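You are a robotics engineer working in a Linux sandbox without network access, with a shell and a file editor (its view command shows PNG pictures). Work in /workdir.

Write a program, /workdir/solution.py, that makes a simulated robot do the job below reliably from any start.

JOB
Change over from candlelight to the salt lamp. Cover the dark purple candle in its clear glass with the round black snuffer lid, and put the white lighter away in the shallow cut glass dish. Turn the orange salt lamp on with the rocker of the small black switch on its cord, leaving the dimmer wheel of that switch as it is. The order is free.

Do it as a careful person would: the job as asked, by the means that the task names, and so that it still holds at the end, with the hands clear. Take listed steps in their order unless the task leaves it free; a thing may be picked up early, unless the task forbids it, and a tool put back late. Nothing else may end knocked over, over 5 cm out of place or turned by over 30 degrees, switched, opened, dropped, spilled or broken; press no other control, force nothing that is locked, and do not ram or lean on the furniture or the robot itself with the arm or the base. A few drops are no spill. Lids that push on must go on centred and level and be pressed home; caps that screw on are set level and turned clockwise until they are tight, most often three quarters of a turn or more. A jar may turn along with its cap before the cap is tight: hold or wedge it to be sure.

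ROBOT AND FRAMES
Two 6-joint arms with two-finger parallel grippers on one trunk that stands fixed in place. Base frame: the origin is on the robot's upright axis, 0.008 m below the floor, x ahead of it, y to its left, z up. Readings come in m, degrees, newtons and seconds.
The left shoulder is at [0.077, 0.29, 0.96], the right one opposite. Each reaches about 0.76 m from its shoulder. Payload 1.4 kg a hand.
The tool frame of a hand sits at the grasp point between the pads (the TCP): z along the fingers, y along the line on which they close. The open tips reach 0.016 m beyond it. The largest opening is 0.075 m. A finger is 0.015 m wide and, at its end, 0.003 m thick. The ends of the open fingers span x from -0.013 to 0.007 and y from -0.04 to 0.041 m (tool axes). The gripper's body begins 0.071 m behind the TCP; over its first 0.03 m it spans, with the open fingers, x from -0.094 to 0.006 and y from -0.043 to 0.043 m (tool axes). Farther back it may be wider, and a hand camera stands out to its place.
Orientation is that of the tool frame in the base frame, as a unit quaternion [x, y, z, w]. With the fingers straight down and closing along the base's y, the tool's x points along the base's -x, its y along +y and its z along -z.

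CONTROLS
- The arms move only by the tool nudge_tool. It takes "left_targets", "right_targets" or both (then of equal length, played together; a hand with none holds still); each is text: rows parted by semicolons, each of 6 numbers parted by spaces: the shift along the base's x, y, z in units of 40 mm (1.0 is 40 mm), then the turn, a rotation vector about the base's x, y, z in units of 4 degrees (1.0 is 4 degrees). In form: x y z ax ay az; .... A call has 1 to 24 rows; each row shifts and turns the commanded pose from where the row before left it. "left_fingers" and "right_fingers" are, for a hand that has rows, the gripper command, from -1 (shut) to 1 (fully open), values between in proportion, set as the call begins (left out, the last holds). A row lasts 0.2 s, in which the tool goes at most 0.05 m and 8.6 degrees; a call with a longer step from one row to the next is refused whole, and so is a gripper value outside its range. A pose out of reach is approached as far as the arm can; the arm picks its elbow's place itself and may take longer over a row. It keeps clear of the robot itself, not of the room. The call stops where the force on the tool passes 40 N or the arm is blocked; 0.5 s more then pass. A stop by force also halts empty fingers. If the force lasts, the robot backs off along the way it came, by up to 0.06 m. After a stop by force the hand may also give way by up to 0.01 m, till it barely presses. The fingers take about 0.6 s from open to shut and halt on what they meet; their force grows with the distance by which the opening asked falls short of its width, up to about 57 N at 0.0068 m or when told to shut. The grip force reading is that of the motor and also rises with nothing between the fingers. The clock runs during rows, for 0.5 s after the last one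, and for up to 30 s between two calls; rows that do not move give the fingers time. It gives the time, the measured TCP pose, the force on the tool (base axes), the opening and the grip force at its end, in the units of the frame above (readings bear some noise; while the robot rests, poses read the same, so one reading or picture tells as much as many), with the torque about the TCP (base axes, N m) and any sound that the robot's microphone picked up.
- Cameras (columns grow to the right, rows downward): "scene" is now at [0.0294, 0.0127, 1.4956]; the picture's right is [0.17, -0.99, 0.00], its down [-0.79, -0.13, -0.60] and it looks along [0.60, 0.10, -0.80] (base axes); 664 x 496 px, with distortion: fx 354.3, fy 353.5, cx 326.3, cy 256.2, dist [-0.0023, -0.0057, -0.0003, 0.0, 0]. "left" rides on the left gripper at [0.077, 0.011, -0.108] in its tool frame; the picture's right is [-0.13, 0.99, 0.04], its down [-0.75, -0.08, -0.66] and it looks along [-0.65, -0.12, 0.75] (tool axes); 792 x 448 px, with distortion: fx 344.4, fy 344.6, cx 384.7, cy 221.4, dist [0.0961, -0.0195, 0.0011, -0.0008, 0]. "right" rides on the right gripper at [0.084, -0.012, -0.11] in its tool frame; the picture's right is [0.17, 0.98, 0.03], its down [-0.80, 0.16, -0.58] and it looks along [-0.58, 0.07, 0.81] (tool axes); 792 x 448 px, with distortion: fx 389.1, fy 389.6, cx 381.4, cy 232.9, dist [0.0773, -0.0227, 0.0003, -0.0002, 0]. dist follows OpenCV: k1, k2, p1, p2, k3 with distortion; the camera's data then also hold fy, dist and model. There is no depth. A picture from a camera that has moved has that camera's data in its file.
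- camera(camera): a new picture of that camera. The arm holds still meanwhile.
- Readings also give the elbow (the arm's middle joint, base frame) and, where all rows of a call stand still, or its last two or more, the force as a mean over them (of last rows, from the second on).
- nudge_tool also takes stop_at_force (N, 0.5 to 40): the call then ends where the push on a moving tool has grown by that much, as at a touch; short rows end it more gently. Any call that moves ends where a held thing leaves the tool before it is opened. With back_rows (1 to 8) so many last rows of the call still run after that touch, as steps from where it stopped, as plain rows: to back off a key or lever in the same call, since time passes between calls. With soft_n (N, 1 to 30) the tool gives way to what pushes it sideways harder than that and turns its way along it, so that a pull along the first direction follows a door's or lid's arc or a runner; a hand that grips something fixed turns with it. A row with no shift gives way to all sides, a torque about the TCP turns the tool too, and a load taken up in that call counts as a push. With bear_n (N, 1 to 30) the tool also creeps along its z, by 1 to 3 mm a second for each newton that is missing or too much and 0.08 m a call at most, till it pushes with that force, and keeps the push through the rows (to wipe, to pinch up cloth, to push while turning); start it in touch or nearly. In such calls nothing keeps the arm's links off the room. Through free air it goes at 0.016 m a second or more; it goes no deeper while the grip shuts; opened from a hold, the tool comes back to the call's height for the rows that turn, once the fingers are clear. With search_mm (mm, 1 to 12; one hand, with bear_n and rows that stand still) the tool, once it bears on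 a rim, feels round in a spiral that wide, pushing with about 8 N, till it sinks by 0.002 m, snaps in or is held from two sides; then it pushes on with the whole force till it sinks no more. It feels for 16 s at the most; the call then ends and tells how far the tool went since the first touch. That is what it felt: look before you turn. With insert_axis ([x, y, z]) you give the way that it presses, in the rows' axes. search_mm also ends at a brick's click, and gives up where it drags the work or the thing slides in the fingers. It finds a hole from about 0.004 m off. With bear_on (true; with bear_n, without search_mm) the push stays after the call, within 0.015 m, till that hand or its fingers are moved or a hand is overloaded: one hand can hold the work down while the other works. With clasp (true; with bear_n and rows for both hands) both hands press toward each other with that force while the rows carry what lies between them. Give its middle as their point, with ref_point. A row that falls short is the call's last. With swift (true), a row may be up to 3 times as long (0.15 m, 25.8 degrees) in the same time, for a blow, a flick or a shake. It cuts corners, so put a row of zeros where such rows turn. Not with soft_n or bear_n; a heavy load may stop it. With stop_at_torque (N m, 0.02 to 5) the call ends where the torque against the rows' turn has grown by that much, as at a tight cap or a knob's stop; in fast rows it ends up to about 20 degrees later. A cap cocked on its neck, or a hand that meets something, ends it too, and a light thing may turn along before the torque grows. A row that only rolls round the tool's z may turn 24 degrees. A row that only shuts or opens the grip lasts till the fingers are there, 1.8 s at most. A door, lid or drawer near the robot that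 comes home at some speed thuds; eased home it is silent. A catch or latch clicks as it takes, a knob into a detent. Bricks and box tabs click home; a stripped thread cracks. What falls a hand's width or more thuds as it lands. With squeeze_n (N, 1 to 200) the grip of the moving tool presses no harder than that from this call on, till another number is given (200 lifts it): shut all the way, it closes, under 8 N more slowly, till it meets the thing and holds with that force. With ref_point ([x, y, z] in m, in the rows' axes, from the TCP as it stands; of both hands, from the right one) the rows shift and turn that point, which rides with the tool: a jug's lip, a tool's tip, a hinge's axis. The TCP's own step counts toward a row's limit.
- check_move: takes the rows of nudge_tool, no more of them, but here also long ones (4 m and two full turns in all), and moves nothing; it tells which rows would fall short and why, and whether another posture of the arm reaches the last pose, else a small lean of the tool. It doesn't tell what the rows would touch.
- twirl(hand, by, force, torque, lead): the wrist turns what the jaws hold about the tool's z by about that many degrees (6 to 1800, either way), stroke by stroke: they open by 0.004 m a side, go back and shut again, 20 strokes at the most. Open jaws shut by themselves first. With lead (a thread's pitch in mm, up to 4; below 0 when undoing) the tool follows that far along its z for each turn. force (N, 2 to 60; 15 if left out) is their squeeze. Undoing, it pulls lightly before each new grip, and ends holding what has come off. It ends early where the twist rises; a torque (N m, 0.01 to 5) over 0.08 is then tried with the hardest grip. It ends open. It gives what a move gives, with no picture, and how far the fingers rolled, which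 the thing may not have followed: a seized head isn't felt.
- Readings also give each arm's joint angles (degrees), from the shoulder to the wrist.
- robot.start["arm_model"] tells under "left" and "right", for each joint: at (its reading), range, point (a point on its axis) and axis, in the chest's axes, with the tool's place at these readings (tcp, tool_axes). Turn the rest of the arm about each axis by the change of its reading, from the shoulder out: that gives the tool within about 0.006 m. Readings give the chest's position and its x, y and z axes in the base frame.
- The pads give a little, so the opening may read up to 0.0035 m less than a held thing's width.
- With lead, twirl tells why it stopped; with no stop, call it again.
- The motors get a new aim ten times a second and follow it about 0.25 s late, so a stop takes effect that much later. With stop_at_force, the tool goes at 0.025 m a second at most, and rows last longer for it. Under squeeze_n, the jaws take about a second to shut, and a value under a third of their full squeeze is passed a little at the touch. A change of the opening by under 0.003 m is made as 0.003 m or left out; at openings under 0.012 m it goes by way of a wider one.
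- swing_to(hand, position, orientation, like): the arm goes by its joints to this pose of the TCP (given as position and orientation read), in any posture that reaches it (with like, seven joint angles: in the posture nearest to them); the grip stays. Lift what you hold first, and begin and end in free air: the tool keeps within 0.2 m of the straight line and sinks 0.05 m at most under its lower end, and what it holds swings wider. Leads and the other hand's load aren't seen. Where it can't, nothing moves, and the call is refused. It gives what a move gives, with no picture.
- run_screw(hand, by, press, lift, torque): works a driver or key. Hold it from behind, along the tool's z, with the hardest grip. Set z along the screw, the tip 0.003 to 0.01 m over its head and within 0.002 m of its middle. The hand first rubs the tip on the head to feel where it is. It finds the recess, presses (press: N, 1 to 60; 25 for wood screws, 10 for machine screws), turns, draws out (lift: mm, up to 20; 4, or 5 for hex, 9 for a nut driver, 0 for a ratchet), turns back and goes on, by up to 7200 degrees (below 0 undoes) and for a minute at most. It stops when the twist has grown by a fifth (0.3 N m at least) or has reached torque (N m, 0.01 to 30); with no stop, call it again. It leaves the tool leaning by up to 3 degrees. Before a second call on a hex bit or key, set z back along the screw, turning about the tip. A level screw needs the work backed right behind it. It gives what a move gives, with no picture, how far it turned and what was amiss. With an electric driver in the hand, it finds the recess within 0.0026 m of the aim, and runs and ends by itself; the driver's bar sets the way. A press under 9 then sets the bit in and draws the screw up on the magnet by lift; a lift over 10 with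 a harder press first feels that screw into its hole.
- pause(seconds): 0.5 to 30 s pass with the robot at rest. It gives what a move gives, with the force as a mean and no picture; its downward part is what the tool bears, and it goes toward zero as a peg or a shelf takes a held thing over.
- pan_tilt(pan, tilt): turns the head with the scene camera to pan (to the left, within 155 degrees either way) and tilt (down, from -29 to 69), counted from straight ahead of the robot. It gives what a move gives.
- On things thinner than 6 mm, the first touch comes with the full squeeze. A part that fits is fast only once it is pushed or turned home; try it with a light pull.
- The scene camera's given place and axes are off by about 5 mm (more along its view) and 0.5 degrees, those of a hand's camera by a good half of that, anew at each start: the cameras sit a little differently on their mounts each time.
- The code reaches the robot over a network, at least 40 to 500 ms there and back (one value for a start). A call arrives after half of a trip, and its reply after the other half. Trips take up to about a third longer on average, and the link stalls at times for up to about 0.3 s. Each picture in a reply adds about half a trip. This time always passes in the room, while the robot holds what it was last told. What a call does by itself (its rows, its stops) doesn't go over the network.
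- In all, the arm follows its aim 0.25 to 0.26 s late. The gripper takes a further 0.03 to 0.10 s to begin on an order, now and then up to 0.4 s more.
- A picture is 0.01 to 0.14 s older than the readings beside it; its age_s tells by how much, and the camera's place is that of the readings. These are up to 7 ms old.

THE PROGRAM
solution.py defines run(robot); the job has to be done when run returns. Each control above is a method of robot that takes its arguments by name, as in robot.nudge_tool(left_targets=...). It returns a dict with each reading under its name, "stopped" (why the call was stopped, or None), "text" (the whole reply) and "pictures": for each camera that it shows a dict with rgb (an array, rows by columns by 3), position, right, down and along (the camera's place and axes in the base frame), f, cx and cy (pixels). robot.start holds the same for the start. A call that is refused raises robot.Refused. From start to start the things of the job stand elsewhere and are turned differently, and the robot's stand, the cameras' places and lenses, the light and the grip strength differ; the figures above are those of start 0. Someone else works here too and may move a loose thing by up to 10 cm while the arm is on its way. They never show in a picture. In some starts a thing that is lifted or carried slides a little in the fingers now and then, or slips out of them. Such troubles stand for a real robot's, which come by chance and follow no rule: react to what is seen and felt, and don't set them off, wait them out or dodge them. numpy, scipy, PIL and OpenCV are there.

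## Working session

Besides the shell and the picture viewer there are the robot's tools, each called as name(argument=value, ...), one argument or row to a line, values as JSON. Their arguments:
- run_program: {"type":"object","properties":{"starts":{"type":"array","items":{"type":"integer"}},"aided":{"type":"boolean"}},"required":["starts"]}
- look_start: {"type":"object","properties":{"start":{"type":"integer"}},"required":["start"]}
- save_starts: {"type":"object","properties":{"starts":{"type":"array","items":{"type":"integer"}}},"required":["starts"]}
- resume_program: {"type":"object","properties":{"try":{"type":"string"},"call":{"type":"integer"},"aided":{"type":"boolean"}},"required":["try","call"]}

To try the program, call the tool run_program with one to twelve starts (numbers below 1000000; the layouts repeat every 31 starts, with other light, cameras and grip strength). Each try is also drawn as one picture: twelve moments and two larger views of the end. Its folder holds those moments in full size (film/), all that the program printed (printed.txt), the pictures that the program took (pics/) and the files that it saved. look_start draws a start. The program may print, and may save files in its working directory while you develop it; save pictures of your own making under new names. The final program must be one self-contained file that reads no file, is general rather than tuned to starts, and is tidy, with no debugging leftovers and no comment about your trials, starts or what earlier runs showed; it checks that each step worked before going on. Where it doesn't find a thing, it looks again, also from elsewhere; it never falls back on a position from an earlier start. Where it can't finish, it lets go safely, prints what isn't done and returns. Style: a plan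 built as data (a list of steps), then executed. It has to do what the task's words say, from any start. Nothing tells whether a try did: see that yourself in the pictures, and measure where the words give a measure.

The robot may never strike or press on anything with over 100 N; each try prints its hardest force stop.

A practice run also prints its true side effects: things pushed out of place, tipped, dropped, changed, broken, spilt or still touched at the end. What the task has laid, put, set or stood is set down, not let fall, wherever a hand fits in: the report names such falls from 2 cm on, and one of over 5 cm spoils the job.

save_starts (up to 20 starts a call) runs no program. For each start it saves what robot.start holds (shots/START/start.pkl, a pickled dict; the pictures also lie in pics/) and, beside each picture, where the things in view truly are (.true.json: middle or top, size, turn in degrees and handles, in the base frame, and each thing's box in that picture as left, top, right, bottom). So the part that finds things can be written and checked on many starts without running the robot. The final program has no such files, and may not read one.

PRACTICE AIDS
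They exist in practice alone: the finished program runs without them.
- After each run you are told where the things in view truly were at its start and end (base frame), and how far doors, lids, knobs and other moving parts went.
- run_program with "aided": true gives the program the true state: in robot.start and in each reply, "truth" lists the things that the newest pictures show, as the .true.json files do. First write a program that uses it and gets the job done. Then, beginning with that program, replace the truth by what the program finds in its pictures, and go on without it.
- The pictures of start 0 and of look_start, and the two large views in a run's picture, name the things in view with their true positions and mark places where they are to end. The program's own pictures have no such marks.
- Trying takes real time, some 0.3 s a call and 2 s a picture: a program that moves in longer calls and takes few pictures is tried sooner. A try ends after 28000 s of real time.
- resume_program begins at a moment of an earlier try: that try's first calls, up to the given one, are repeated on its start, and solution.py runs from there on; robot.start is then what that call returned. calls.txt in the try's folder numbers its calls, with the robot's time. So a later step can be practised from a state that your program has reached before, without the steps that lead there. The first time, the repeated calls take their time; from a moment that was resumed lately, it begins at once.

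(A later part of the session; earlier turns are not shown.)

```bash
cd /workdir && cat src/c_things.py src/d_space.py
```

```text
# ---------------------------------------------------------------------------
# Finding the things by their outlines. A pose is (x, y, yaw in degrees); a row of an
# outline is (x, y, normal x, normal y, lower edge, upper edge, undercut of the lower edge).
# ---------------------------------------------------------------------------

LID_RADIUS, LID_HEIGHT, KNOB_RADIUS = 0.032, 0.026, 0.008
GLASS_RADIUS, GLASS_HEIGHT, WAX_RADIUS, WAX_HEIGHT = 0.029, 0.076, 0.026, 0.05
LIGHTER_SIZE, LIGHTER_NECK = np.array([0.08, 0.022, 0.0115]), 0.024
DISH_HALF, DISH_HEIGHT, DISH_FLARE = 0.041, 0.022, 0.013
SWITCH_SIZE, DIAL_PLACE, DIAL_TOP = np.array([0.062, 0.024, 0.014]), 0.014, 0.02
LAMP_RADIUS, LAMP_HEIGHT = 0.052, 0.19


def ring(radius, low, high, count=24, uprights=0):
    """The outline of a cylinder; x points away from the camera."""
    normals = heading(np.arange(count) * 360 / count + 180 / count)[:, :2]
    rows = [[*(radius * n), *n, low, high, 0] for n in normals]
    rows += [[0, s * radius, 0, s, z, z, 0] for s in (1, -1)
             for z in np.linspace(low, high, uprights + 2)[1:-1]]
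    return np.array(rows)


def flanks(x0, x1, half, low, high, count, undercut=0):
    return np.array([[x, s * half, 0, s, low, high, undercut] for s in (1, -1)
                     for x in np.linspace(x0, x1, 2 * count + 1)[1::2]])


def end_face(x, sign, ys, low, high):
    return np.array([[x, y, sign, 0, low, high, 0] for y in ys])


def square(half, low, high, count=7, undercut=0):
    two = flanks(undercut - half, half - undercut, half, low, high, count, undercut)
    return np.r_[two, two[:, [1, 0, 3, 2, 4, 5, 6]]]


def channel(view, name):
    """Feature images of a view, made when first asked for."""
    if name not in view.channels:
        red, green, blue = np.moveaxis(np.log(blur(view.rgb, 0.7) + 12), 2, 0)
        light = np.log(view.light + 12)
        view.channels.update(red=red, blue=blue, pale=blue - 0.7 * red, orange=blur(red - green, 1.5),
                             grain=np.log(blur(abs(light - blur(light, 1.3)), 1.2) + 0.008))
    return view.channels[name]


class Probe:
    """Reads one view along the outlines of a thing, at many poses at once."""

    def __init__(self, view, kind, poses, z, fine):
        self.view, self.z, self.fine = view, np.broadcast_to(z, len(poses))[:, None], fine
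        self.xy, self.slope = poses[:, None, :2].astype(np.float32), kind.slope
        sight = np.c_[poses[:, :2], self.z] - view.position
        pixel = norm(sight) / view.focal[0] / np.sqrt(np.maximum(-unit(sight)[:, 2], 0.05))
        self.weight = 1 / np.maximum(pixel, 0.0005)
        self.gap = np.maximum(1.3 * pixel, 0.001 if fine else 0.0035)[:, None, None]
        yaw = poses[:, 2] if kind.period else bearing(sight)
        self.frame = turn(2, -yaw)[:, :2, :2].astype(np.float32)

    def read(self, name, outline, gaps):
        xy, normal = self.xy + outline[:, :2] @ self.frame, outline[:, 2:4] @ self.frame
        low, high, undercut = outline[:, 4:].T
        eye = self.view.position
        slant = ((xy - eye[:2]) * normal).sum(-1) / np.maximum(eye[2] - self.z, 0.01)
        top_shows = slant * (high - low) > -undercut
        xy = xy - normal * np.where(top_shows, 0, undercut)[..., None]
        z = self.z + np.where(top_shows, high, low) + self.slope * outline[:, 0]
        at = self.view.project(np.array([np.dstack([xy + g * self.gap * normal, z]) for g in gaps]))
        return sample(channel(self.view, name), at), (sample(self.view.free, at) > 0.99).all(0)

    def tally(self, contrast, seen):
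        """Weighted sum of the softly limited contrasts, sum of the weights, and share in view."""
        value = np.tanh(contrast * (0.5 if self.fine else 1))
        return np.array([(value * seen).mean(1) * self.weight, seen.mean(1) * self.weight, seen.mean(1)])

    def step(self, name, outline, rise, width=1):
        """The channel rises by about `rise` from inside the outline to outside."""
        (inside, outside), seen = self.read(name, outline, (-width, width))
        return self.tally((outside - inside) / rise, seen)

    def line(self, name, outline, depth):
        """The outline is a thin dark line wherever it shows against something bright."""
        (inside, on, outside), seen = self.read(name, outline, (-1.3, 0, 1.3))
        return self.tally(np.maximum(np.minimum(inside, outside) - on, 0) / depth, seen)

    def against_ground(self, name, inner, outline):
        (inside,), seen = self.read(name, inner, (0,))
        (outside,), _ = self.read(name, outline, (2,))
        return np.median(outside, 1)[:, None] - inside, seen

    def filled(self, name, inner, outline, rise):
        """The channel is lower at the inner points than round the outline."""
        difference, seen = self.against_ground(name, inner, outline)
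        return self.tally(difference / rise, seen)

    def clear(self, name, inner, outline, tolerance):
        """The ground shows through at the inner points, dimmed by less than the tolerance."""
        difference, seen = self.against_ground(name, inner, outline)
        return self.tally(4 * (1 - difference / tolerance), seen)


def lid_cues(probe):
    edge = ring(LID_RADIUS, 0.0005, 0.003)
    return [probe.step("red", edge, 0.5),
            probe.filled("red", ring(0.016, 0.005, 0.005, 8), edge, 0.5)]


def candle_cues(probe):
    wax = ring(WAX_RADIUS, 0.006, WAX_HEIGHT, 20, 4)
    rim = probe.line("red", ring(GLASS_RADIUS - 0.0008, GLASS_HEIGHT, GLASS_HEIGHT, 32), 0.2)
    edge = probe.step("red", wax, 0.5)
    return [edge + rim * [[1], [0], [0]] * (1 if probe.fine else 0.2),
            probe.filled("red", ring(0.012, 0.015, 0.04, 8), wax, 0.5)]


def lighter_cues(probe):
    end, half, top = LIGHTER_SIZE * [0.5, 0.5, 0.9]
    across = (-0.006, 0, 0.006)
    head = np.r_[flanks(LIGHTER_NECK, end, half, 0.002, top, 3), end_face(end, 1, across, 0.002, top)]
    body = np.r_[flanks(-end, LIGHTER_NECK, half, 0.008, top, 7), end_face(-end, -1, across, 0.008, top)]
    neck = end_face(LIGHTER_NECK, -1, np.linspace(-0.008, 0.008, 5), top, top)
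    return [probe.step("red", head, 0.6), probe.step("blue", neck, 0.6), probe.step("pale", body, -0.15),
            probe.filled("pale", flanks(-end, LIGHTER_NECK, 0.004, top, top, 8), body, -0.2)]


def dish_cues(probe):
    rim = square(DISH_HALF + 0.004, 0.001, DISH_HEIGHT - 0.003, undercut=DISH_FLARE)
    wall = square(DISH_HALF - 0.005, 0.015, 0.015)
    return [probe.step("grain", rim, -0.5, 1.6), probe.filled("grain", wall, rim, -0.5),
            probe.clear("red", wall, rim, 0.8)]


def switch_cues(probe):
    end, half, top = SWITCH_SIZE * [0.5, 0.5, 0.9]
    beside_cord = (-0.009, -0.007, 0.007, 0.009)
    sides = flanks(-end, end, half, 0.002, top, 7)
    ends = np.r_[end_face(end, 1, beside_cord, 0.002, top), end_face(-end, -1, beside_cord, 0.002, top)]
    return [probe.step("red", sides, 0.25), probe.step("red", ends, 0.25),
            probe.filled("red", flanks(-end, end, 0.003, top, top, 4), sides, 0.25)]


def lamp_cues(probe):
    edge = ring(LAMP_RADIUS - 0.004, 0.01, LAMP_HEIGHT - 0.04, 16, 6)
    foot = ring(LAMP_RADIUS - 0.004, 0.005, 0.005)
    return [probe.step("orange", edge, -0.25, 3), probe.step("blue", foot[foot[:, 0] < 0], 0.5, 3),
            probe.filled("orange", ring(0.025, 0.03, 0.13, 8, 4), edge, -0.25)]


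class Kind(NamedTuple):
    """How a thing shows in pictures."""
    cues: Callable
    period: int          # yaw after which it looks the same; 0 if it is round
    least: float         # lowest score at which it counts as seen
    channel: str         # its most telling patch shows in this channel,
    contrast: float      # stands out by about this much,
    patch: tuple         # has this half length, half width and rounding,
    height: float        # and lies this high
    lead: float = 0.0    # and this far ahead of the middle
    slope: float = 0.0   # its rise along its x, where it lies aslant


KINDS = {
    "lamp": Kind(lamp_cues, 0, 0.55, "orange", 0.2, (0, 0, 0.05), 0.08),
    "candle": Kind(candle_cues, 0, 0.72, "red", -0.4, (0, 0, WAX_RADIUS), 0.028),
    "lid": Kind(lid_cues, 0, 0.75, "red", -0.4, (0, 0, LID_RADIUS), 0.003),
    "dish": Kind(dish_cues, 90, 0.55, "grain", 0.3, (DISH_HALF, DISH_HALF, 0), 0.018),
    "lighter": Kind(lighter_cues, 360, 0.62, "red", -0.8, (0, 0, 0.009), 0.008, 0.032),
    "switch": Kind(switch_cues, 180, 0.7, "red", -0.2, (*SWITCH_SIZE[:2] / 2, 0), 0.008),
}


def box_distance(xy, length, width, rounding):
    """Signed distance from a rounded rectangle given by its half sizes."""
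    beyond = abs(xy) - [length, width]
    return norm(np.maximum(beyond, 0)) + np.minimum(beyond.max(-1), 0) - rounding


def rate(kind, views, poses, z, fine=False):
    """How well the views bear out each pose, from 0 to about 1."""
    sums = sum(np.array(kind.cues(Probe(v, kind, poses, z, fine))) for v in views)
    cues = np.maximum(sums[:, 0] / (sums[:, 1] + 15), 0.01)
    in_view = sums[:, 2].mean(0) / min(0.55 * len(views), 1.6)
    return np.exp(np.log(cues).mean(0)) * np.minimum(in_view, 1)


def pose_spread(kind, reach, steps, swing, turns):
    shifts = np.linspace(-reach, reach, steps)
    return np.stack(mesh(shifts, shifts, np.linspace(-swing, swing, turns) if kind.period else [0]), 1)


def likely_patches(kind, views, centre, radius, z):
    """Places where the views, laid over each other, show the thing's telling patch."""
    size = sum(kind.patch[1:])
    grid, stamp = Grid(centre, radius + 0.08, 0.002), Grid((0, 0), 0.07, 0.002)
    points, total, count = grid.at(z + kind.height), np.zeros(grid.xy.shape[:2], np.float32), 0.5
    for view in views:
        at = view.project(points)
        flat, seen = sample(channel(view, kind.channel), at), np.floor(sample(view.free, at))
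        window = (int(5 * size / grid.cell),) * 2
        ground = cv2.blur(flat * seen, window) / (cv2.blur(seen, window) + 1e-6)
        total, count = total + np.tanh((flat - ground) / kind.contrast) * seen, count + seen
    response = 0
    for yaw in range(0, kind.period if kind.patch[0] else 1, 15):
        edge = box_distance(stamp.xy @ turn(2, yaw)[:2, :2], *kind.patch) / min(0.5 * size, 0.008)
        inside, outside = (np.maximum(d, 0) * np.exp(-d ** 2) for d in (-edge, edge))
        kernel = inside / inside.sum() - outside / outside.sum()
        response = np.maximum(response, cv2.filter2D(total / count, -1, kernel))
    peaks = (response == ndimage.maximum_filter(response, 9)) & (response > 0)
    peaks &= norm(grid.xy - centre[:2]) < radius + kind.lead
    return grid.xy[peaks][np.argsort(-response[peaks])][:int(6 + 50 * radius)]


def refine(kind, views, pose, z):
    """The score of the best pose close to the given one, and that pose."""
    for reach, swing in ((0.003, 6), (0.0015, 3), (0.0006, 1.2)):
        poses = pose + pose_spread(kind, reach, 7, swing, 5)
        pose = poses[rate(kind, views, poses, z, True).argmax()]
    return rate(kind, views, pose[None], z)[0], pose


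def candidates(kind, views, centre, radius, z):
    """The likeliest poses of a thing round a place, best first."""
    yaws = np.arange(0, kind.period or 1, 15)
    seeds = likely_patches(kind, views, centre, radius, z)
    if not len(seeds):
        return []
    poses = np.array([np.c_[seed - kind.lead * heading(yaws)[:, :2], yaws] for seed in seeds])
    # The higher the patch lies, the less exactly it tells the place.
    reach = max(0.6 * kind.height, 0.004)
    for spread, keep in ((pose_spread(kind, reach, 3 + int(reach / 0.006), 0, 1), 8),
                         (pose_spread(kind, 0.006, 5, 10, 5), 4),
                         (pose_spread(kind, 0.003, 5, 4, 3), 4)):
        poses = (poses[:, :, None] + spread).reshape(len(poses), -1, 3)
        scores = rate(kind, views, poses.reshape(-1, 3), z).reshape(len(poses), -1)
        order = np.argsort(-scores.max(1))[:keep]
        poses = poses[order, scores.argmax(1)[order]][:, None]
    return poses[:, 0]


def white_mark(views, middle):
    """How strongly the brightest small spot stands out on a dial's face at that place."""
    grid, total, weights = Grid(middle, 0.014, 0.0005), 0, 1e-6
    for view in views:
        if view.sees(middle):
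            flat = sample(channel(view, "red"), view.project(grid.at(middle[2])))
            weight = norm(view.position - middle) ** -2
            total, weights = total + weight * cv2.morphologyEx(flat, cv2.MORPH_TOPHAT, disc(5)), weights + weight
    return np.max(total * (norm(grid.xy - middle[:2]) < 0.007)) / weights


# ---------------------------------------------------------------------------
# Free space: what stands on the table, and the room that an arm takes up.
# ---------------------------------------------------------------------------

# Upright solids of each thing: (shift along x, half length, half width, rounding, height).
SOLIDS = {
    "lamp": [(0, 0, 0, LAMP_RADIUS + 0.008, LAMP_HEIGHT + 0.005)],
    "candle": [(0, 0, 0, GLASS_RADIUS, GLASS_HEIGHT)],
    "lid": [(0, 0, 0, LID_RADIUS, 0.008), (0, 0, 0, KNOB_RADIUS, LID_HEIGHT)],
    "dish": [(0, DISH_HALF, DISH_HALF, 0, DISH_HEIGHT)],
    "lighter": [(0, *LIGHTER_SIZE[:2] / 2, 0, LIGHTER_SIZE[2])],
    "switch": [(0, *SWITCH_SIZE[:2] / 2, 0, DIAL_TOP)],
    "trunk": [(0, 0.17, 0.44, 0, 0.95)],
}
FIXED, TALL = ("lamp", "switch"), ("lamp", "candle")
TALLEST, AMPLE = 0.22, 0.085


class Thing:
    """A thing where it was last seen: the middle of its foot, and its yaw."""

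    def __init__(self, name, pose=(0, 0, 0), z=0.0, slope=0.0):
        self.name, self.foot, self.yaw, self.slope = name, np.r_[pose[:2], z], pose[2], slope

    @property
    def pose(self):
        return np.r_[self.foot[:2], self.yaw]

    def point(self, local):
        return self.foot + np.asarray(local) @ turn(2, -self.yaw)

    def corners(self, margin=0.0):
        around = heading(np.arange(16) * 22.5 + 11.25)
        return self.point(np.concatenate([
            np.sign(around) * [length, width, 0] + around * (rounding + margin) + [x, 0, z]
            for x, length, width, rounding, height in SOLIDS[self.name] for z in (0, height)]))

    def distance(self, points):
        local = (points - self.foot) @ turn(2, self.yaw)
        gaps = []
        for x, length, width, rounding, height in SOLIDS[self.name]:
            aside = box_distance(local[..., :2] - [x, 0], length, width, rounding)
            above = local[..., 2] - height
            gaps.append(np.where(np.minimum(aside, above) > 0, np.hypot(aside, above),
                                 np.maximum(aside, above)))
        return np.min(gaps, 0)


def hand_spheres(opening):
    """The gripper as rows (x, y, z, radius) in tool axes: fingers, carriage, motor, camera."""
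    sections = [(0.016, 0.001, 0.003), (0.009, -0.0125, 0.005), (-0.008, -0.024, 0.009),
                (-0.027, -0.038, 0.017), (-0.048, -0.058, 0.026)]
    rows = [[x, sign * (opening / 2 + y), z, 0] for z, back, thick in sections for sign in (1, -1)
            for x, y in ((0.006, thick), (back / 2, thick), (back, 0.7 * thick))]
    rows += [[x, y, -0.074, 0.003] for x in np.linspace(-0.091, 0.003, 5)
             for y in np.linspace(-0.04, 0.04, 5)]
    rows += [[x, y, -0.095, 0.012] for x in (-0.082, -0.044, -0.006) for y in (-0.031, 0.031)]
    rows += [[-0.044, 0, z, 0.036] for z in (-0.115, -0.14, -0.166)]
    rows += [[x, 0, -0.125, 0.01] for x in (0.015, 0.038, 0.06)]
    rows += [[x, y, z, 0.011] for x, z in ((0.084, -0.116), (0.087, -0.13)) for y in (-0.012, 0.012)]
    return np.array(rows)


def arm_spheres(side, q, hand):
    """Centres and radii of spheres that cover the arm and the given hand."""
    elbow, wrist, knuckle, p, R = links(side, q)
    limb = [knuckle] + [wrist + (elbow - wrist) * share for share in (0, 0.2, 0.4, 0.6, 0.8, 1)]
    limb += [elbow + (ARM_BASE[side] - elbow) * share for share in (0.25, 0.5, 0.75)]
    centres = np.concatenate([p[..., None, :] + hand[:, :3] @ np.swapaxes(R, -1, -2),
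                              np.stack(limb, -2)], -2)
    return centres, np.r_[hand[:, 3], [0.042] * len(limb)]


def bare_pixels(view, centre):
    """Where a view shows the cloth, or something as bright and smooth behind the table."""
    points = Grid(centre, 0.15, 0.005).at(centre[2])
    at = view.project(points[view.sees(points)])
    if len(at) < 200:
        return None
    red, orange, grain = (channel(view, name) for name in ("red", "orange", "grain"))
    level = np.median(sample(red, at))
    at = at[sample(red, at) >= level]
    bare = ((red > level - 0.55) & (orange < np.median(sample(orange, at)) + 0.3)
            & (grain < np.median(sample(grain, at)) + 0.6))
    _, labels, stats, _ = cv2.connectedComponentsWithStats(bare.astype(np.uint8), connectivity=4)
    return bare & (stats[labels, cv2.CC_STAT_AREA] > 150)


def beyond_front_edge(xy, cloth):
    """How far places lie beyond the straight edge where the cloth ends toward the robot."""
    best = (-np.inf,)
    for normal in heading(bearing(-xy.mean(0)) + np.arange(-75, 76))[:, :2]:
        out = (xy @ normal - (xy @ normal).min()) / 0.005
        drop = np.convolve(np.bincount(out.astype(int), cloth), [-1] * 5 + [1] * 5, "valid")
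        if drop.max() > best[0]:
            best = drop.max(), (out - drop.argmax() - 5) * 0.005
    return best[1]


def carve(views, masks, feet):
    """Raises a column on each foot for as long as it hides the cloth in nearly all views."""
    heights, doubt = np.zeros((2, len(feet)))
    for height in np.arange(0.012, TALLEST, 0.008):
        live = np.flatnonzero(doubt < 4)
        clear, covered = sum(sample(mask, view.project(feet[live] + height * UP))
                             for view, mask in zip(views, masks)).T
        taken = clear < 0.2 * covered - (0.3 if height > 0.1 else 0.1)
        doubt[live] = np.where(taken, np.maximum(doubt[live] - 0.5, 0), doubt[live] + 1)
        heights[live[taken & (doubt[live] < 2)]] = height + 0.004
    return heights


class Room:
    """The things of the job, and a height map of all else, carved out of the views.

    Without views, all is taken to be as tall as the tallest thing."""

    def __init__(self, things, table, views=()):
        self.things, self.table = things, table
        self.centre = np.mean([thing.foot for thing in things.values()], 0)
        self.grid = Grid(self.centre, 0.5, 0.005)
        self.heights, self.inland = np.zeros((2,) + self.grid.xy.shape[:2], np.float32)
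        if views:
            self.chart(views)
        else:
            self.heights[:] = TALLEST - 0.01
        self.heights[~self.known_zone()] = 1
        free = np.arange(0, 0.4, self.grid.cell) >= self.heights[..., None]
        self.field = ndimage.distance_transform_edt(free).astype(np.float32) * self.grid.cell

    def chart(self, views):
        views, masks = zip(*[(v, self.evidence(v, bare)) for v in views
                             if (bare := bare_pixels(v, self.centre)) is not None])
        feet = self.grid.at(self.table)
        near = np.min([norm(feet - thing.foot) for thing in self.things.values()], 0) < 0.28
        clear, covered = sum(sample(m, v.project(feet[near])) for v, m in zip(views, masks)).T
        self.inland[near] = -beyond_front_edge(feet[near, :2], (clear - covered) / (clear + covered + 1))
        # Next to the switch there is only its cord, which lies flat.
        cells = (self.inland > 0.012) & (self.things["switch"].distance(feet) > 0.05)
        self.heights[cells] = carve(views, masks, feet[cells])

    def evidence(self, view, bare):
        """Two layers: where the view is clear of unknown things, and where it shows some."""
        mask = np.dstack([bare, ~bare]).astype(np.float32)
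        for name in reversed(SOLIDS):
            if name in self.things:
                cv2.fillConvexPoly(mask, view.outline(self.things[name].corners(0.006)),
                                   (float(name not in TALL), 0))
        return mask * view.free[..., None]

    def known_zone(self):
        """The span between the arms and the things; there may be walls beyond it."""
        around = heading(np.arange(0, 360, 15))
        points = [base + 0.4 * around for base in ARM_BASE.values()]
        points += [thing.corners(0.055 if name in FIXED else 0.15) for name, thing in self.things.items()]
        hull = cv2.convexHull(self.grid.index(np.concatenate(points)).astype(np.int32))
        return cv2.fillConvexPoly(np.zeros(self.heights.shape, np.uint8), hull, 1) > 0

    def from_edge(self, points):
        return sample(self.inland, self.grid.index(points))

    def is_raised(self, thing):
        return thing.foot[2] > self.table + 0.003

    def distance(self, points, ignore=()):
        """How far points are from everything that stands on the table, up to AMPLE."""
        index = np.moveaxis(self.grid.index(points)[..., ::-1], -1, 0)
        level = (points[..., 2] - self.table) / self.grid.cell
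        gap = ndimage.map_coordinates(self.field, [*index, level], order=1, mode="nearest")
        for thing in [*self.things.values(), Thing("trunk")]:
            if thing.name not in ignore:
                corners = thing.corners()
                near = ((points > corners.min(0) - AMPLE) & (points < corners.max(0) + AMPLE)).all(-1)
                gap[near] = np.minimum(gap[near], thing.distance(points[near]))
        return np.minimum(gap, AMPLE)

    def clearance(self, arm, q, hand, ignore=()):
        """The least gap round hand and forearm at each posture.

        Fingers that are at work on things to be ignored may also touch the table."""
        centres, radii = arm_spheres(arm.side, q.reshape(-1, 6), hand)
        centres, radii = centres[:, :-5], radii[:-5]
        over_table = centres[..., 2] - self.table
        if ignore:
            over_table[:, np.flatnonzero(hand[:, 2] > -0.03)] = AMPLE
        gap = np.minimum(self.distance(centres, ignore), over_table + 0.003) - radii
        return gap.min(1).reshape(q.shape[:-1])
```

```bash
cd /workdir && cat src/e_motion.py
```

```text
# ---------------------------------------------------------------------------
# Moving an arm. Poses and joint angles are the true ones, not those that are read.
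# ---------------------------------------------------------------------------

BACKLASH = np.array([0.07, 0, 0, 0, 0, 0])


class Setback(Exception):
    """A step could not be carried through this time."""


class Hold(NamedTuple):
    """What a hand holds, with the tool's pose in that thing's frame."""
    name: str
    position: np.ndarray
    axes: np.ndarray


class Link:
    """Calls the robot and keeps its newest readings."""

    def __init__(self, robot):
        self.robot, self.state, self.calls = robot, dict(robot.start), 0

    def call(self, name, **arguments):
        try:
            reply = getattr(self.robot, name)(**arguments)
        except self.robot.Refused as refusal:
            raise Setback(f"{name} was refused: {refusal}") from refusal
        self.state.update(reply)
        self.calls += 1
        return reply


class Arm:
    def __init__(self, link, side, calibration):
        self.link, self.side, self.calibration = link, side, calibration
        self.camera = HandCamera(link.state, side)
        self.aim, self.lead = self.read_pose(), np.zeros(6)
        self.slack, self.grip, self.hold = 0.0, FULL_OPENING, None
        self.goal = self.pose()

    def read(self, name):
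        return np.array(self.link.state[f"{self.side}_{name}"])

    def read_pose(self):
        return self.read("position"), Rotation.from_quat(self.read("orientation")).as_matrix()

    def read_joints(self):
        j, sign = self.read("joint angles"), 1 if self.side == "right" else -1
        return np.array([sign * j[0], j[1], j[3], j[4], sign * (90 - j[5]), sign * j[6]])

    def truly(self, q):
        return true_joints(self.side, q, self.calibration.fix[self.side]) + self.slack

    def as_read(self, q):
        """The readings at which the joints truly stand at q."""
        read = q
        for _ in range(10):
            read = read + 0.7 * (q - self.truly(read))
        return read

    def joints(self):
        return self.truly(self.read_joints())

    def pose(self):
        p, R = self.read_pose()
        model_p, model_R = forward(self.side, np.array([self.read_joints(), self.joints()]))
        return p + model_p[1] - model_p[0], model_R[1] @ model_R[0].T @ R

    def solve(self, p, R):
        return inverse(self.side, p, R)

    def limits(self):
        offsets = self.calibration.fix[self.side][OFFSETS]
        low = JOINT_LOW + offsets
        low[2] = max(JOINT_LOW[2], self.truly(STRETCHED)[2])
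        return low, JOINT_HIGH + offsets

    def margin(self, q):
        """Degrees left to the nearest end of a joint's range."""
        low, high = self.limits()
        return np.minimum(q - low, high - q).min(-1)

    def load(self):
        """The corners of the held thing in tool axes."""
        if not self.hold:
            return np.zeros((0, 3))
        return (Thing(self.hold.name).corners() - self.hold.position) @ self.hold.axes

    def carried(self):
        """The held thing where it is now."""
        p, R = self.pose()
        frame = R @ self.hold.axes.T
        foot = p - frame @ self.hold.position
        return Thing(self.hold.name, [*foot[:2], bearing(frame[:, 0])], foot[2], frame[2, 0])

    def hand(self):
        return np.r_[hand_spheres(self.read("opening")), np.pad(self.load(), ((0, 0), (0, 1)))]

    def follow(self, path, pace=0.04, rest=0, lead=0):
        """Goes along a closely spaced joint path, `pace` metres to a row, then rests some rows.

        The motors' aim runs ahead of the path by the arm's lead, which grows by `lead` on the way."""
        leads = self.lead + np.linspace(0, 1, len(path) + 1)[1:, None] * lead
        p, R = forward(self.side, self.as_read(path + leads))
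        p, R = np.r_[[self.aim[0]], p], np.r_[[self.aim[1]], R]
        effort = np.maximum(norm(np.diff(p, axis=0)) / pace,
                            norm(rotvec(R[1:] @ np.swapaxes(R[:-1], 1, 2))) / (150 * pace))
        clock = np.r_[0, np.cumsum(effort + 1e-9)]
        times = np.linspace(0, clock[-1], int(clock[-1]) + 2)
        p = np.transpose([np.interp(times, clock, axis) for axis in p.T])
        R = Slerp(clock, Rotation.from_matrix(R))(times)
        rows = np.c_[np.diff(p, axis=0) / 0.04, (R[1:] * R[:-1].inv()).as_rotvec(degrees=True) / 4]
        self.aim, self.goal = (p[-1], R[-1].as_matrix()), forward(self.side, path[-1])
        self.lead = leads[-1]
        return self.play(np.r_[rows, np.zeros((rest, 6))])

    def play(self, rows, **options):
        for part in portions(rows, 24):
            yaw = self.read_joints()[0]
            text = "; ".join(" ".join(f"{v:.4f}" for v in row) for row in part)
            reply = self.link.call("nudge_tool", **options, **{
                f"{self.side}_targets": text, f"{self.side}_fingers": 2 * self.grip / FULL_OPENING - 1})
            self.slack = np.clip(self.slack + yaw - self.read_joints()[0], -BACKLASH, BACKLASH)
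            if reply["stopped"]:
                self.aim, self.goal, self.lead = self.read_pose(), self.pose(), np.zeros(6)
                raise Setback(f"the {self.side} arm was stopped: {reply['stopped']}")
        return reply

    def way_to(self, point, axes, count):
        """Evenly spaced poses from the goal to a new one."""
        p, R = self.goal
        share = np.linspace(0, 1, count + 1)[1:, None]
        swing = np.zeros(3) if axes is None else rotvec(axes @ R.T)
        return p + share * (point - p), spin(share * swing) @ R

    def line(self, point, axes=None, pace=0.012, lead=0):
        self.follow(self.solve(*self.way_to(point, axes, 8)), pace, lead=lead)

    def creep(self, point, axes=None):
        """Goes straight to a pose in short legs, leading each joint on by what it lags."""
        count = int(norm(point - self.goal[0]) / 0.011) + 1
        for leg, stop in enumerate(zip(*self.way_to(point, axes, count))):
            lead = self.lead + 0.55 * (leg > 0) * (self.solve(*self.goal) - self.solve(*self.pose()))
            self.line(*stop, 0.006, np.clip(lead, -1.5, 1.5) - self.lead)

    def rise(self, height):
        self.line(self.goal[0] + height * UP, lead=-self.lead)

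    def bear(self, force):
        """Adds a push straight down at the fingertips, by winding up the soft joints."""
        p, R = forward(self.side, self.solve(*self.goal) + 0.01 * np.eye(7, 6, -1))
        height = (p + R @ [0.003, 0, TIP])[:, 2]
        torques = force * (height[0] - height[1:]) / np.radians(0.01)
        return self.follow(np.tile(self.solve(*self.goal), (12, 1)), 0.012, 2,
                           torques * (MOTOR_GIVE + LINK_GIVE))

    def fingers(self, opening, **options):
        self.grip = opening
        self.play(np.zeros((1, 6)), **options)
        return self.read("opening")

    def route(self, room, target):
        """The joint path to a posture that best weighs its length against close passes."""
        ends = np.array([self.joints(), target])
        lifts = [[0, -up, fold, up - fold, 0, 0] for up, fold in
                 ((5, 0), (10, 0), (18, 0), (30, 0), (15, 15), (25, 20), (45, 35))]
        folded = np.c_[ends[:, :1], np.tile(FOLDED[1:5], (2, 1)), ends[:, 5:]]
        vias = np.r_[(ends[:, None] + lifts).reshape(-1, 6), folded]
        nodes = np.r_[ends, np.clip(vias, *self.limits())]
        a, b = np.triu_indices(len(nodes), 1)
        legs = np.linspace(nodes[a], nodes[b], 25, axis=1)
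        gaps = room.clearance(self, legs, self.hand())
        length = np.maximum(norm(np.diff(forward(self.side, legs)[0], axis=1)).sum(1),
                            abs(nodes[a] - nodes[b]).max(1) / 300)
        costs = np.zeros((len(nodes),) * 2)
        costs[a, b] = 0.03 + length * (1 + (np.maximum(0.04 - gaps, 0) / 0.02) ** 4).mean(1)
        costs[a, b] *= gaps.min(1) >= min(0.008, *gaps[0, [0, -1]] - 0.002)
        before, stops = dijkstra(costs, False, 1, True)[1], [0]
        if before[0] < 0:
            raise Setback(f"there is no free way for the {self.side} arm")
        while stops[-1] != 1:
            stops.append(before[stops[-1]])
        return np.concatenate([np.linspace(nodes[i], nodes[j], 40) for i, j in zip(stops, stops[1:])])

    def travel(self, room, target, pace=0.04):
        try:
            self.follow(self.route(room, target)[1:], pace, 1, -self.lead)
        except Setback:
            if self.hold or room.clearance(self, self.joints(), self.hand()) < 0.025:
                raise
            self.follow(self.route(room, target)[1:], pace / 2, 1, -self.lead)

    def aside(self, work):
        """The folded posture that hides nothing from the head when it looks toward a bearing."""
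        outward = 1 if self.side == "left" else -1
        return np.r_[outward * np.clip(50 + 1.3 * outward * work, 30, 128), FOLDED[1:]]

    def fold(self, room):
        target = self.truly(self.aside(bearing(room.centre)))
        if abs(target - self.joints()).max() > 6:
            self.travel(room, target)

    def look(self):
        picture = self.link.call("camera", camera=self.side)["pictures"][self.side]
        view = View(self.side, picture, self.read_joints(), self.slack)
        view.free = self.camera.unmasked(self.read("opening"), self.load())
        self.calibration.place(view)
        return view
```

```bash
cd /workdir && cat src/f_eyes.py
```

```text
# ---------------------------------------------------------------------------
# Looking: the survey of the table, and finding a thing again.
# ---------------------------------------------------------------------------

TABLE_GUESS = 0.76
# The lowest score that bears out a thing where it is expected.
FAINT = 0.62
SITES = {"lid": "candle", "lighter": "dish"}
# The lighter is longer than the dish's floor: one end goes down inside, the other lies on the rim.
LEAN, LEAN_HEIGHT, LEAN_OFFSET = 10, 0.018, 0.015
# How a thing can lie on its site, as (height, slope).
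SEATS = {"lid": [(GLASS_HEIGHT, 0)],
         "lighter": [(DISH_HEIGHT, 0), (LEAN_HEIGHT, np.radians(LEAN)), (LEAN_HEIGHT, -np.radians(LEAN))]}


def around(point, radius):
    return point + np.r_[np.zeros((2, 3)), radius * heading(np.arange(0, 360, 60))]


def vantage(arm, q, targets, screens, border):
    """The place of the hand's camera at each posture, and how freely it shows each target."""
    p, R = forward(arm.side, q)
    eye = p + R @ arm.camera.place
    sight = targets - eye[:, None]
    free = np.pad(arm.camera.unmasked(arm.read("opening"), arm.load()).astype(np.uint8), 1)
    inset = np.clip(cv2.distanceTransform(free, cv2.DIST_L2, 3) / border, 0, 1)
    worth = sample(inset, arm.camera.pixels(sight @ R @ arm.camera.axes))
    for screen in screens:
        for share in np.linspace(0.05, 0.6, 8):
            worth *= screen.distance(targets - share * sight) > 0.003
    return eye, worth


def lookouts(arm, room, targets, screens, count, distance, stretched):
    """Postures from which the hand's camera shows the targets well, each from a new side."""
    yaw, straight = bearing(targets.mean(0) - ARM_BASE[arm.side]), arm.limits()[0][2]
    ranges = [(yaw - 30, yaw + 30), *([(55, 100), (straight, straight + 5)] if stretched else
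                                      [(-25, 80), (45, 125)]), (0, 86), (-35, 35), (-100, 100)]
    q = np.random.default_rng(arm.link.calls).uniform(*np.transpose(ranges), (100000, 6))
    p, R = forward(arm.side, q)
    usable = (arm.margin(q) > 0) & ((p + R @ arm.camera.place)[:, 2] > targets[:, 2].mean() + 0.14)
    if arm.hold:
        usable &= (R[:, 2] @ arm.hold.axes[2] > 0.8) & (room.from_edge(p) > 0.04)
        usable &= p[:, 2] < room.table + 0.17
    q = q[usable][:9000]
    eye, worth = vantage(arm, q, targets, screens, 50)
    sight = targets - eye[:, None]
    worth *= np.minimum(distance / norm(sight), 1) * np.sqrt(np.maximum(-unit(sight)[..., 2], 0))
    best = np.argsort(-worth.sum(1))[:6000]
    best = best[room.clearance(arm, q[best], arm.hand()) > 0.035]
    q, eye, worth = q[best], eye[best], worth[best]
    chosen, shown, novelty = [], np.zeros(len(targets)), np.ones(len(q))
    for _ in range(min(count, len(q))):
        pick = ((worth / (0.5 + shown)).sum(1) * novelty).argmax()
        chosen.append(q[pick])
        shown += worth[pick]
        novelty *= 1 - np.exp(-(norm(eye - eye[pick]) / 0.09) ** 2)
        novelty *= 1 - 0.5 * np.exp(-((q[:, 5] - q[pick, 5]) / 35) ** 2)
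    return sorted(chosen, key=lambda posture: posture[5])


def last_lookout(arm, room, thing, screens, posture):
    """A posture close to the given one from which the hand's camera shows most of a thing."""
    changes = np.random.default_rng(0).normal(0, [0, 6, 10, 8, 3, 4], (3000, 6))
    q = posture + changes * np.linspace(0, 1, len(changes))[:, None]
    worth = 2 * vantage(arm, q, thing.corners(0.004), screens, 12)[1].mean(1)
    worth -= 4 * norm(forward(arm.side, q)[0] - forward(arm.side, posture)[0]) + norm(q - posture) / 200
    worth -= 15 * np.maximum(0.03 - room.clearance(arm, q, arm.hand()), 0) + (arm.margin(q) < 0)
    return q[worth.argmax()]


class Scene:
    """The robot's arms and cameras, and what it knows of the table."""

    def __init__(self, robot):
        self.link = Link(robot)
        self.calibration = Calibration(TABLE_GUESS)
        self.arms = [Arm(self.link, side, self.calibration) for side in SIDES]
        self.things, self.homes, self.unsure, self.room = {}, {}, set(), None
        self.workers, self.active = [], None

    @property
    def table(self):
        return self.calibration.table

    def look_with_head(self, pan=None):
        if pan is not None:
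            self.link.call("pan_tilt", pan=float(pan), tilt=50)
        view = View("scene", self.link.call("camera", camera="scene")["pictures"]["scene"])
        self.calibration.place(view)
        for arm in self.arms:
            centres, radii = arm_spheres(arm.side, arm.joints(), arm.hand())
            sizes = 1.2 * (radii + 0.014) * view.focal[0] / norm(centres - view.position)
            for at, size in zip(view.project(centres).astype(int), sizes):
                cv2.circle(view.free, at.tolist(), int(size), 0, -1)
        return view

    def open_arms(self, ahead):
        """Lifts both hands and swings them out of the head camera's view."""
        for arm in self.arms:
            q = arm.joints()
            raised = np.r_[q[0], FOLDED[1:]]
            arm.follow(np.r_[np.linspace(q, raised, 20), np.linspace(raised, arm.aside(ahead), 40)])

    def glance(self, ahead):
        """Finds the part of the table where candle, lid and lamp stand together."""
        best = 0
        for pan in ahead + np.array([0, 45, -45, 90, -90]):
            views = [self.look_with_head(np.clip(pan, -150, 150))]
            near, radius, total, things = 0.5 * heading(pan), 0.5, 0, {}
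            for name, weight in (("candle", 0.6), ("lid", 0.25), ("lamp", 0.15)):
                sightings = [refine(KINDS[name], views, pose, self.table)
                             for pose in candidates(KINDS[name], views, near, radius, self.table)]
                score, pose = max(sightings, key=lambda sighting: sighting[0], default=(0, near))
                total, things[name] = total + weight * score, Thing(name, pose, self.table)
                near, radius = things["candle"].foot, 0.38
            if total > best:
                best, self.room = total, Room(things, self.table)
            if best > 0.83:
                return
        if best < FAINT:
            raise Setback("the things are nowhere in sight")

    def stand_back(self, but=None):
        for arm in self.workers:
            if arm is not but:
                arm.fold(self.room)

    def use(self, arm):
        self.stand_back(but=arm)
        self.active = arm
        return arm

    def look_around(self, arm, targets, count, distance, screens=(), stretched=False):
        views = []
        for posture in lookouts(arm, self.room, targets, screens, count, distance, stretched):
            self.use(arm).travel(self.room, posture)
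            views.append(arm.look())
        return views

    def survey(self):
        """Looks the table over from all sides, calibrates the arms on it and finds the things."""
        ahead = self.link.state["head pan, tilt"][0]
        self.open_arms(ahead)
        self.glance(ahead)
        centre = self.room.centre
        views = [self.look_with_head(bearing(centre))]
        targets = np.concatenate([around(thing.foot, 0.11) for thing in self.room.things.values()])
        for arm in self.arms:
            in_reach = norm((centre - ARM_BASE[arm.side])[:2]) < 0.78
            if in_reach and (own := self.look_around(arm, targets, 7, 0.3)):
                self.calibration.pin_fingers(arm.side, arm.camera, own)
                self.workers.append(arm)
                views += own
        if not self.workers:
            raise Setback("the things are out of reach")
        self.calibration.add(views, centre, 0.3, SURVEY_STAGES)
        self.take_stock(views)
        targets = np.concatenate([around(thing.foot, 0.07) for thing in self.things.values()])
        more = [view for arm in reversed(self.workers)
                for view in self.look_around(arm, targets, 3, 0.25, self.screens("table"), True)]
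        self.calibration.add(more, centre, 0.3, SURVEY_STAGES[1:])
        self.take_stock(views + more)
        for view in views + more:
            view.channels.clear()

    def take_stock(self, views):
        self.things = {}
        for name in KINDS:
            near, radius = (self.things["lamp"].foot, 0.18) if name == "switch" else (self.room.centre, 0.35)
            self.things[name] = self.find(name, views, near, radius) or self.search(name, near)
        self.room = Room(self.things, self.table, views)

    def screens(self, name):
        """The tall things behind which the named one may be hidden."""
        if name in TALL + ("lid",):
            return []
        return [self.things[tall] for tall in TALL if tall in self.things]

    def unhidden(self, name, views):
        return [view.past([thing.corners(-0.003) for thing in self.screens(name)]) for view in views]

    def is_vacant(self, name, pose):
        """Whether there is table at a place, with no other thing on it."""
        foot = np.r_[pose[:2], self.table]
        return self.room.from_edge(foot) >= 0 and all(
            thing.distance(foot) > 0.005 for other, thing in self.things.items()
            if other != name and other not in self.unsure and thing.foot[2] < self.table + 0.003)

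    def find(self, name, views, near, radius):
        """The thing as the views show it round a place, on the table or on its site; else None."""
        views, kind = self.unhidden(name, views), KINDS[name]
        guesses = [(kind, pose, self.table) for pose in candidates(kind, views, near, radius, self.table)
                   if self.is_vacant(name, pose)][:2]
        for height, slope in SEATS.get(name, []):
            site, z = self.things[SITES[name]].foot, self.table + height
            seated = kind._replace(slope=slope, least=FAINT)
            guesses += [(seated, pose, z) for pose in candidates(seated, views, site, 0.03, z)[:1]]
        best, thing = 0, None
        for kind, pose, z in guesses:
            score, pose = refine(kind, views, pose, z)
            if score > max(best, kind.least):
                best, thing = score, Thing(name, pose, z, kind.slope)
        if thing and name == "switch":
            marks = [white_mark(views, thing.point([x, 0, DIAL_TOP])) for x in (DIAL_PLACE, -DIAL_PLACE)]
            thing.yaw += 180 * np.argmax(marks)
        return thing

    def inspect(self, name, near):
        """The thing as close views from several sides show it round a place; else None."""
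        views = self.look_around(self.active, around(near, 0.04), 3, 0.2, self.screens(name))
        return self.find(name, views, near, 0.06) if views else None

    def search(self, name, near):
        """Looks for a thing from new places, over ever more of the table."""
        views = [self.look_with_head()]
        for spread in (0.09, 0.16, 0.24):
            for arm in sorted(self.workers, key=lambda arm: arm is not self.active):
                if arm is self.active or not self.active.hold:
                    views += self.look_around(arm, around(near, spread), 3, 0.3, self.screens(name))
                    guess = self.find(name, views, near, spread + 0.06)
                    if guess and (thing := self.inspect(name, guess.foot)):
                        return thing
        raise Setback(f"the {name} is nowhere in sight")

    def doubt(self, name):
        if name not in FIXED:
            self.unsure.add(name)

    def sight_offset(self, name, view):
        """How far a thing seems to lie from its known place, across the line of sight.

        None if the view does not show it there."""
        thing, views = self.things[name], self.unhidden(name, [view])
        kind = KINDS[name]._replace(slope=thing.slope)
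        across = np.linalg.svd([thing.foot - view.position])[2][1:]
        offset = np.zeros(3)
        for span, steps, fine in ((0.008, 9, False), (0.003, 7, True), (0.001, 5, True), (0, 1, False)):
            offsets = offset + np.stack(mesh(*[np.linspace(-span, span, steps)] * 2), 1) @ across
            scores = rate(kind, views, thing.pose + offsets * [1, 1, 0], thing.foot[2] + offsets[:, 2], fine)
            offset = offsets[(scores * (1 - (norm(offsets) / 0.02) ** 2)).argmax()]
        return offset if scores.max() > FAINT and norm(offset) < 0.008 else None

    def check(self, *views):
        """Looks afresh for the loose things that the views miss; returns those that have moved."""
        covered = [site for name, site in SITES.items()
                   if name in self.things and self.room.is_raised(self.things[name])]
        loose = {name: self.things[name] for name in KINDS
                 if name in self.things and name not in [*FIXED, *covered]}
        for name, thing in loose.items():
            for view in self.unhidden(name, views):
                if view.sees(thing.corners()).mean() > 0.8 and self.sight_offset(name, view) is None:
                    self.doubt(name)
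        for name, thing in loose.items():
            if name in self.unsure:
                self.things[name] = self.inspect(name, thing.foot) or self.search(name, thing.foot)
                self.unsure.remove(name)
        return [name for name, thing in loose.items() if norm(self.things[name].foot - thing.foot) > 0.005]

    def lamp_glows(self):
        """Lit from within, the salt shows neither shade nor mottling."""
        points = self.things["lamp"].point(np.stack(mesh(
            [-0.02, 0, 0.02], [-0.02, 0, 0.02], np.linspace(0.04, 0.14, 11)), 1))
        view = self.look_with_head()
        if view.sees(points).mean() < 0.9:
            self.stand_back()
            view = self.look_with_head()
        if view.sees(points).mean() < 0.3:
            raise Setback("the lamp is hidden")
        low, high = np.percentile(sample(view.light, view.project(points[view.sees(points)])), [15, 85])
        return high < 1.12 * low
```

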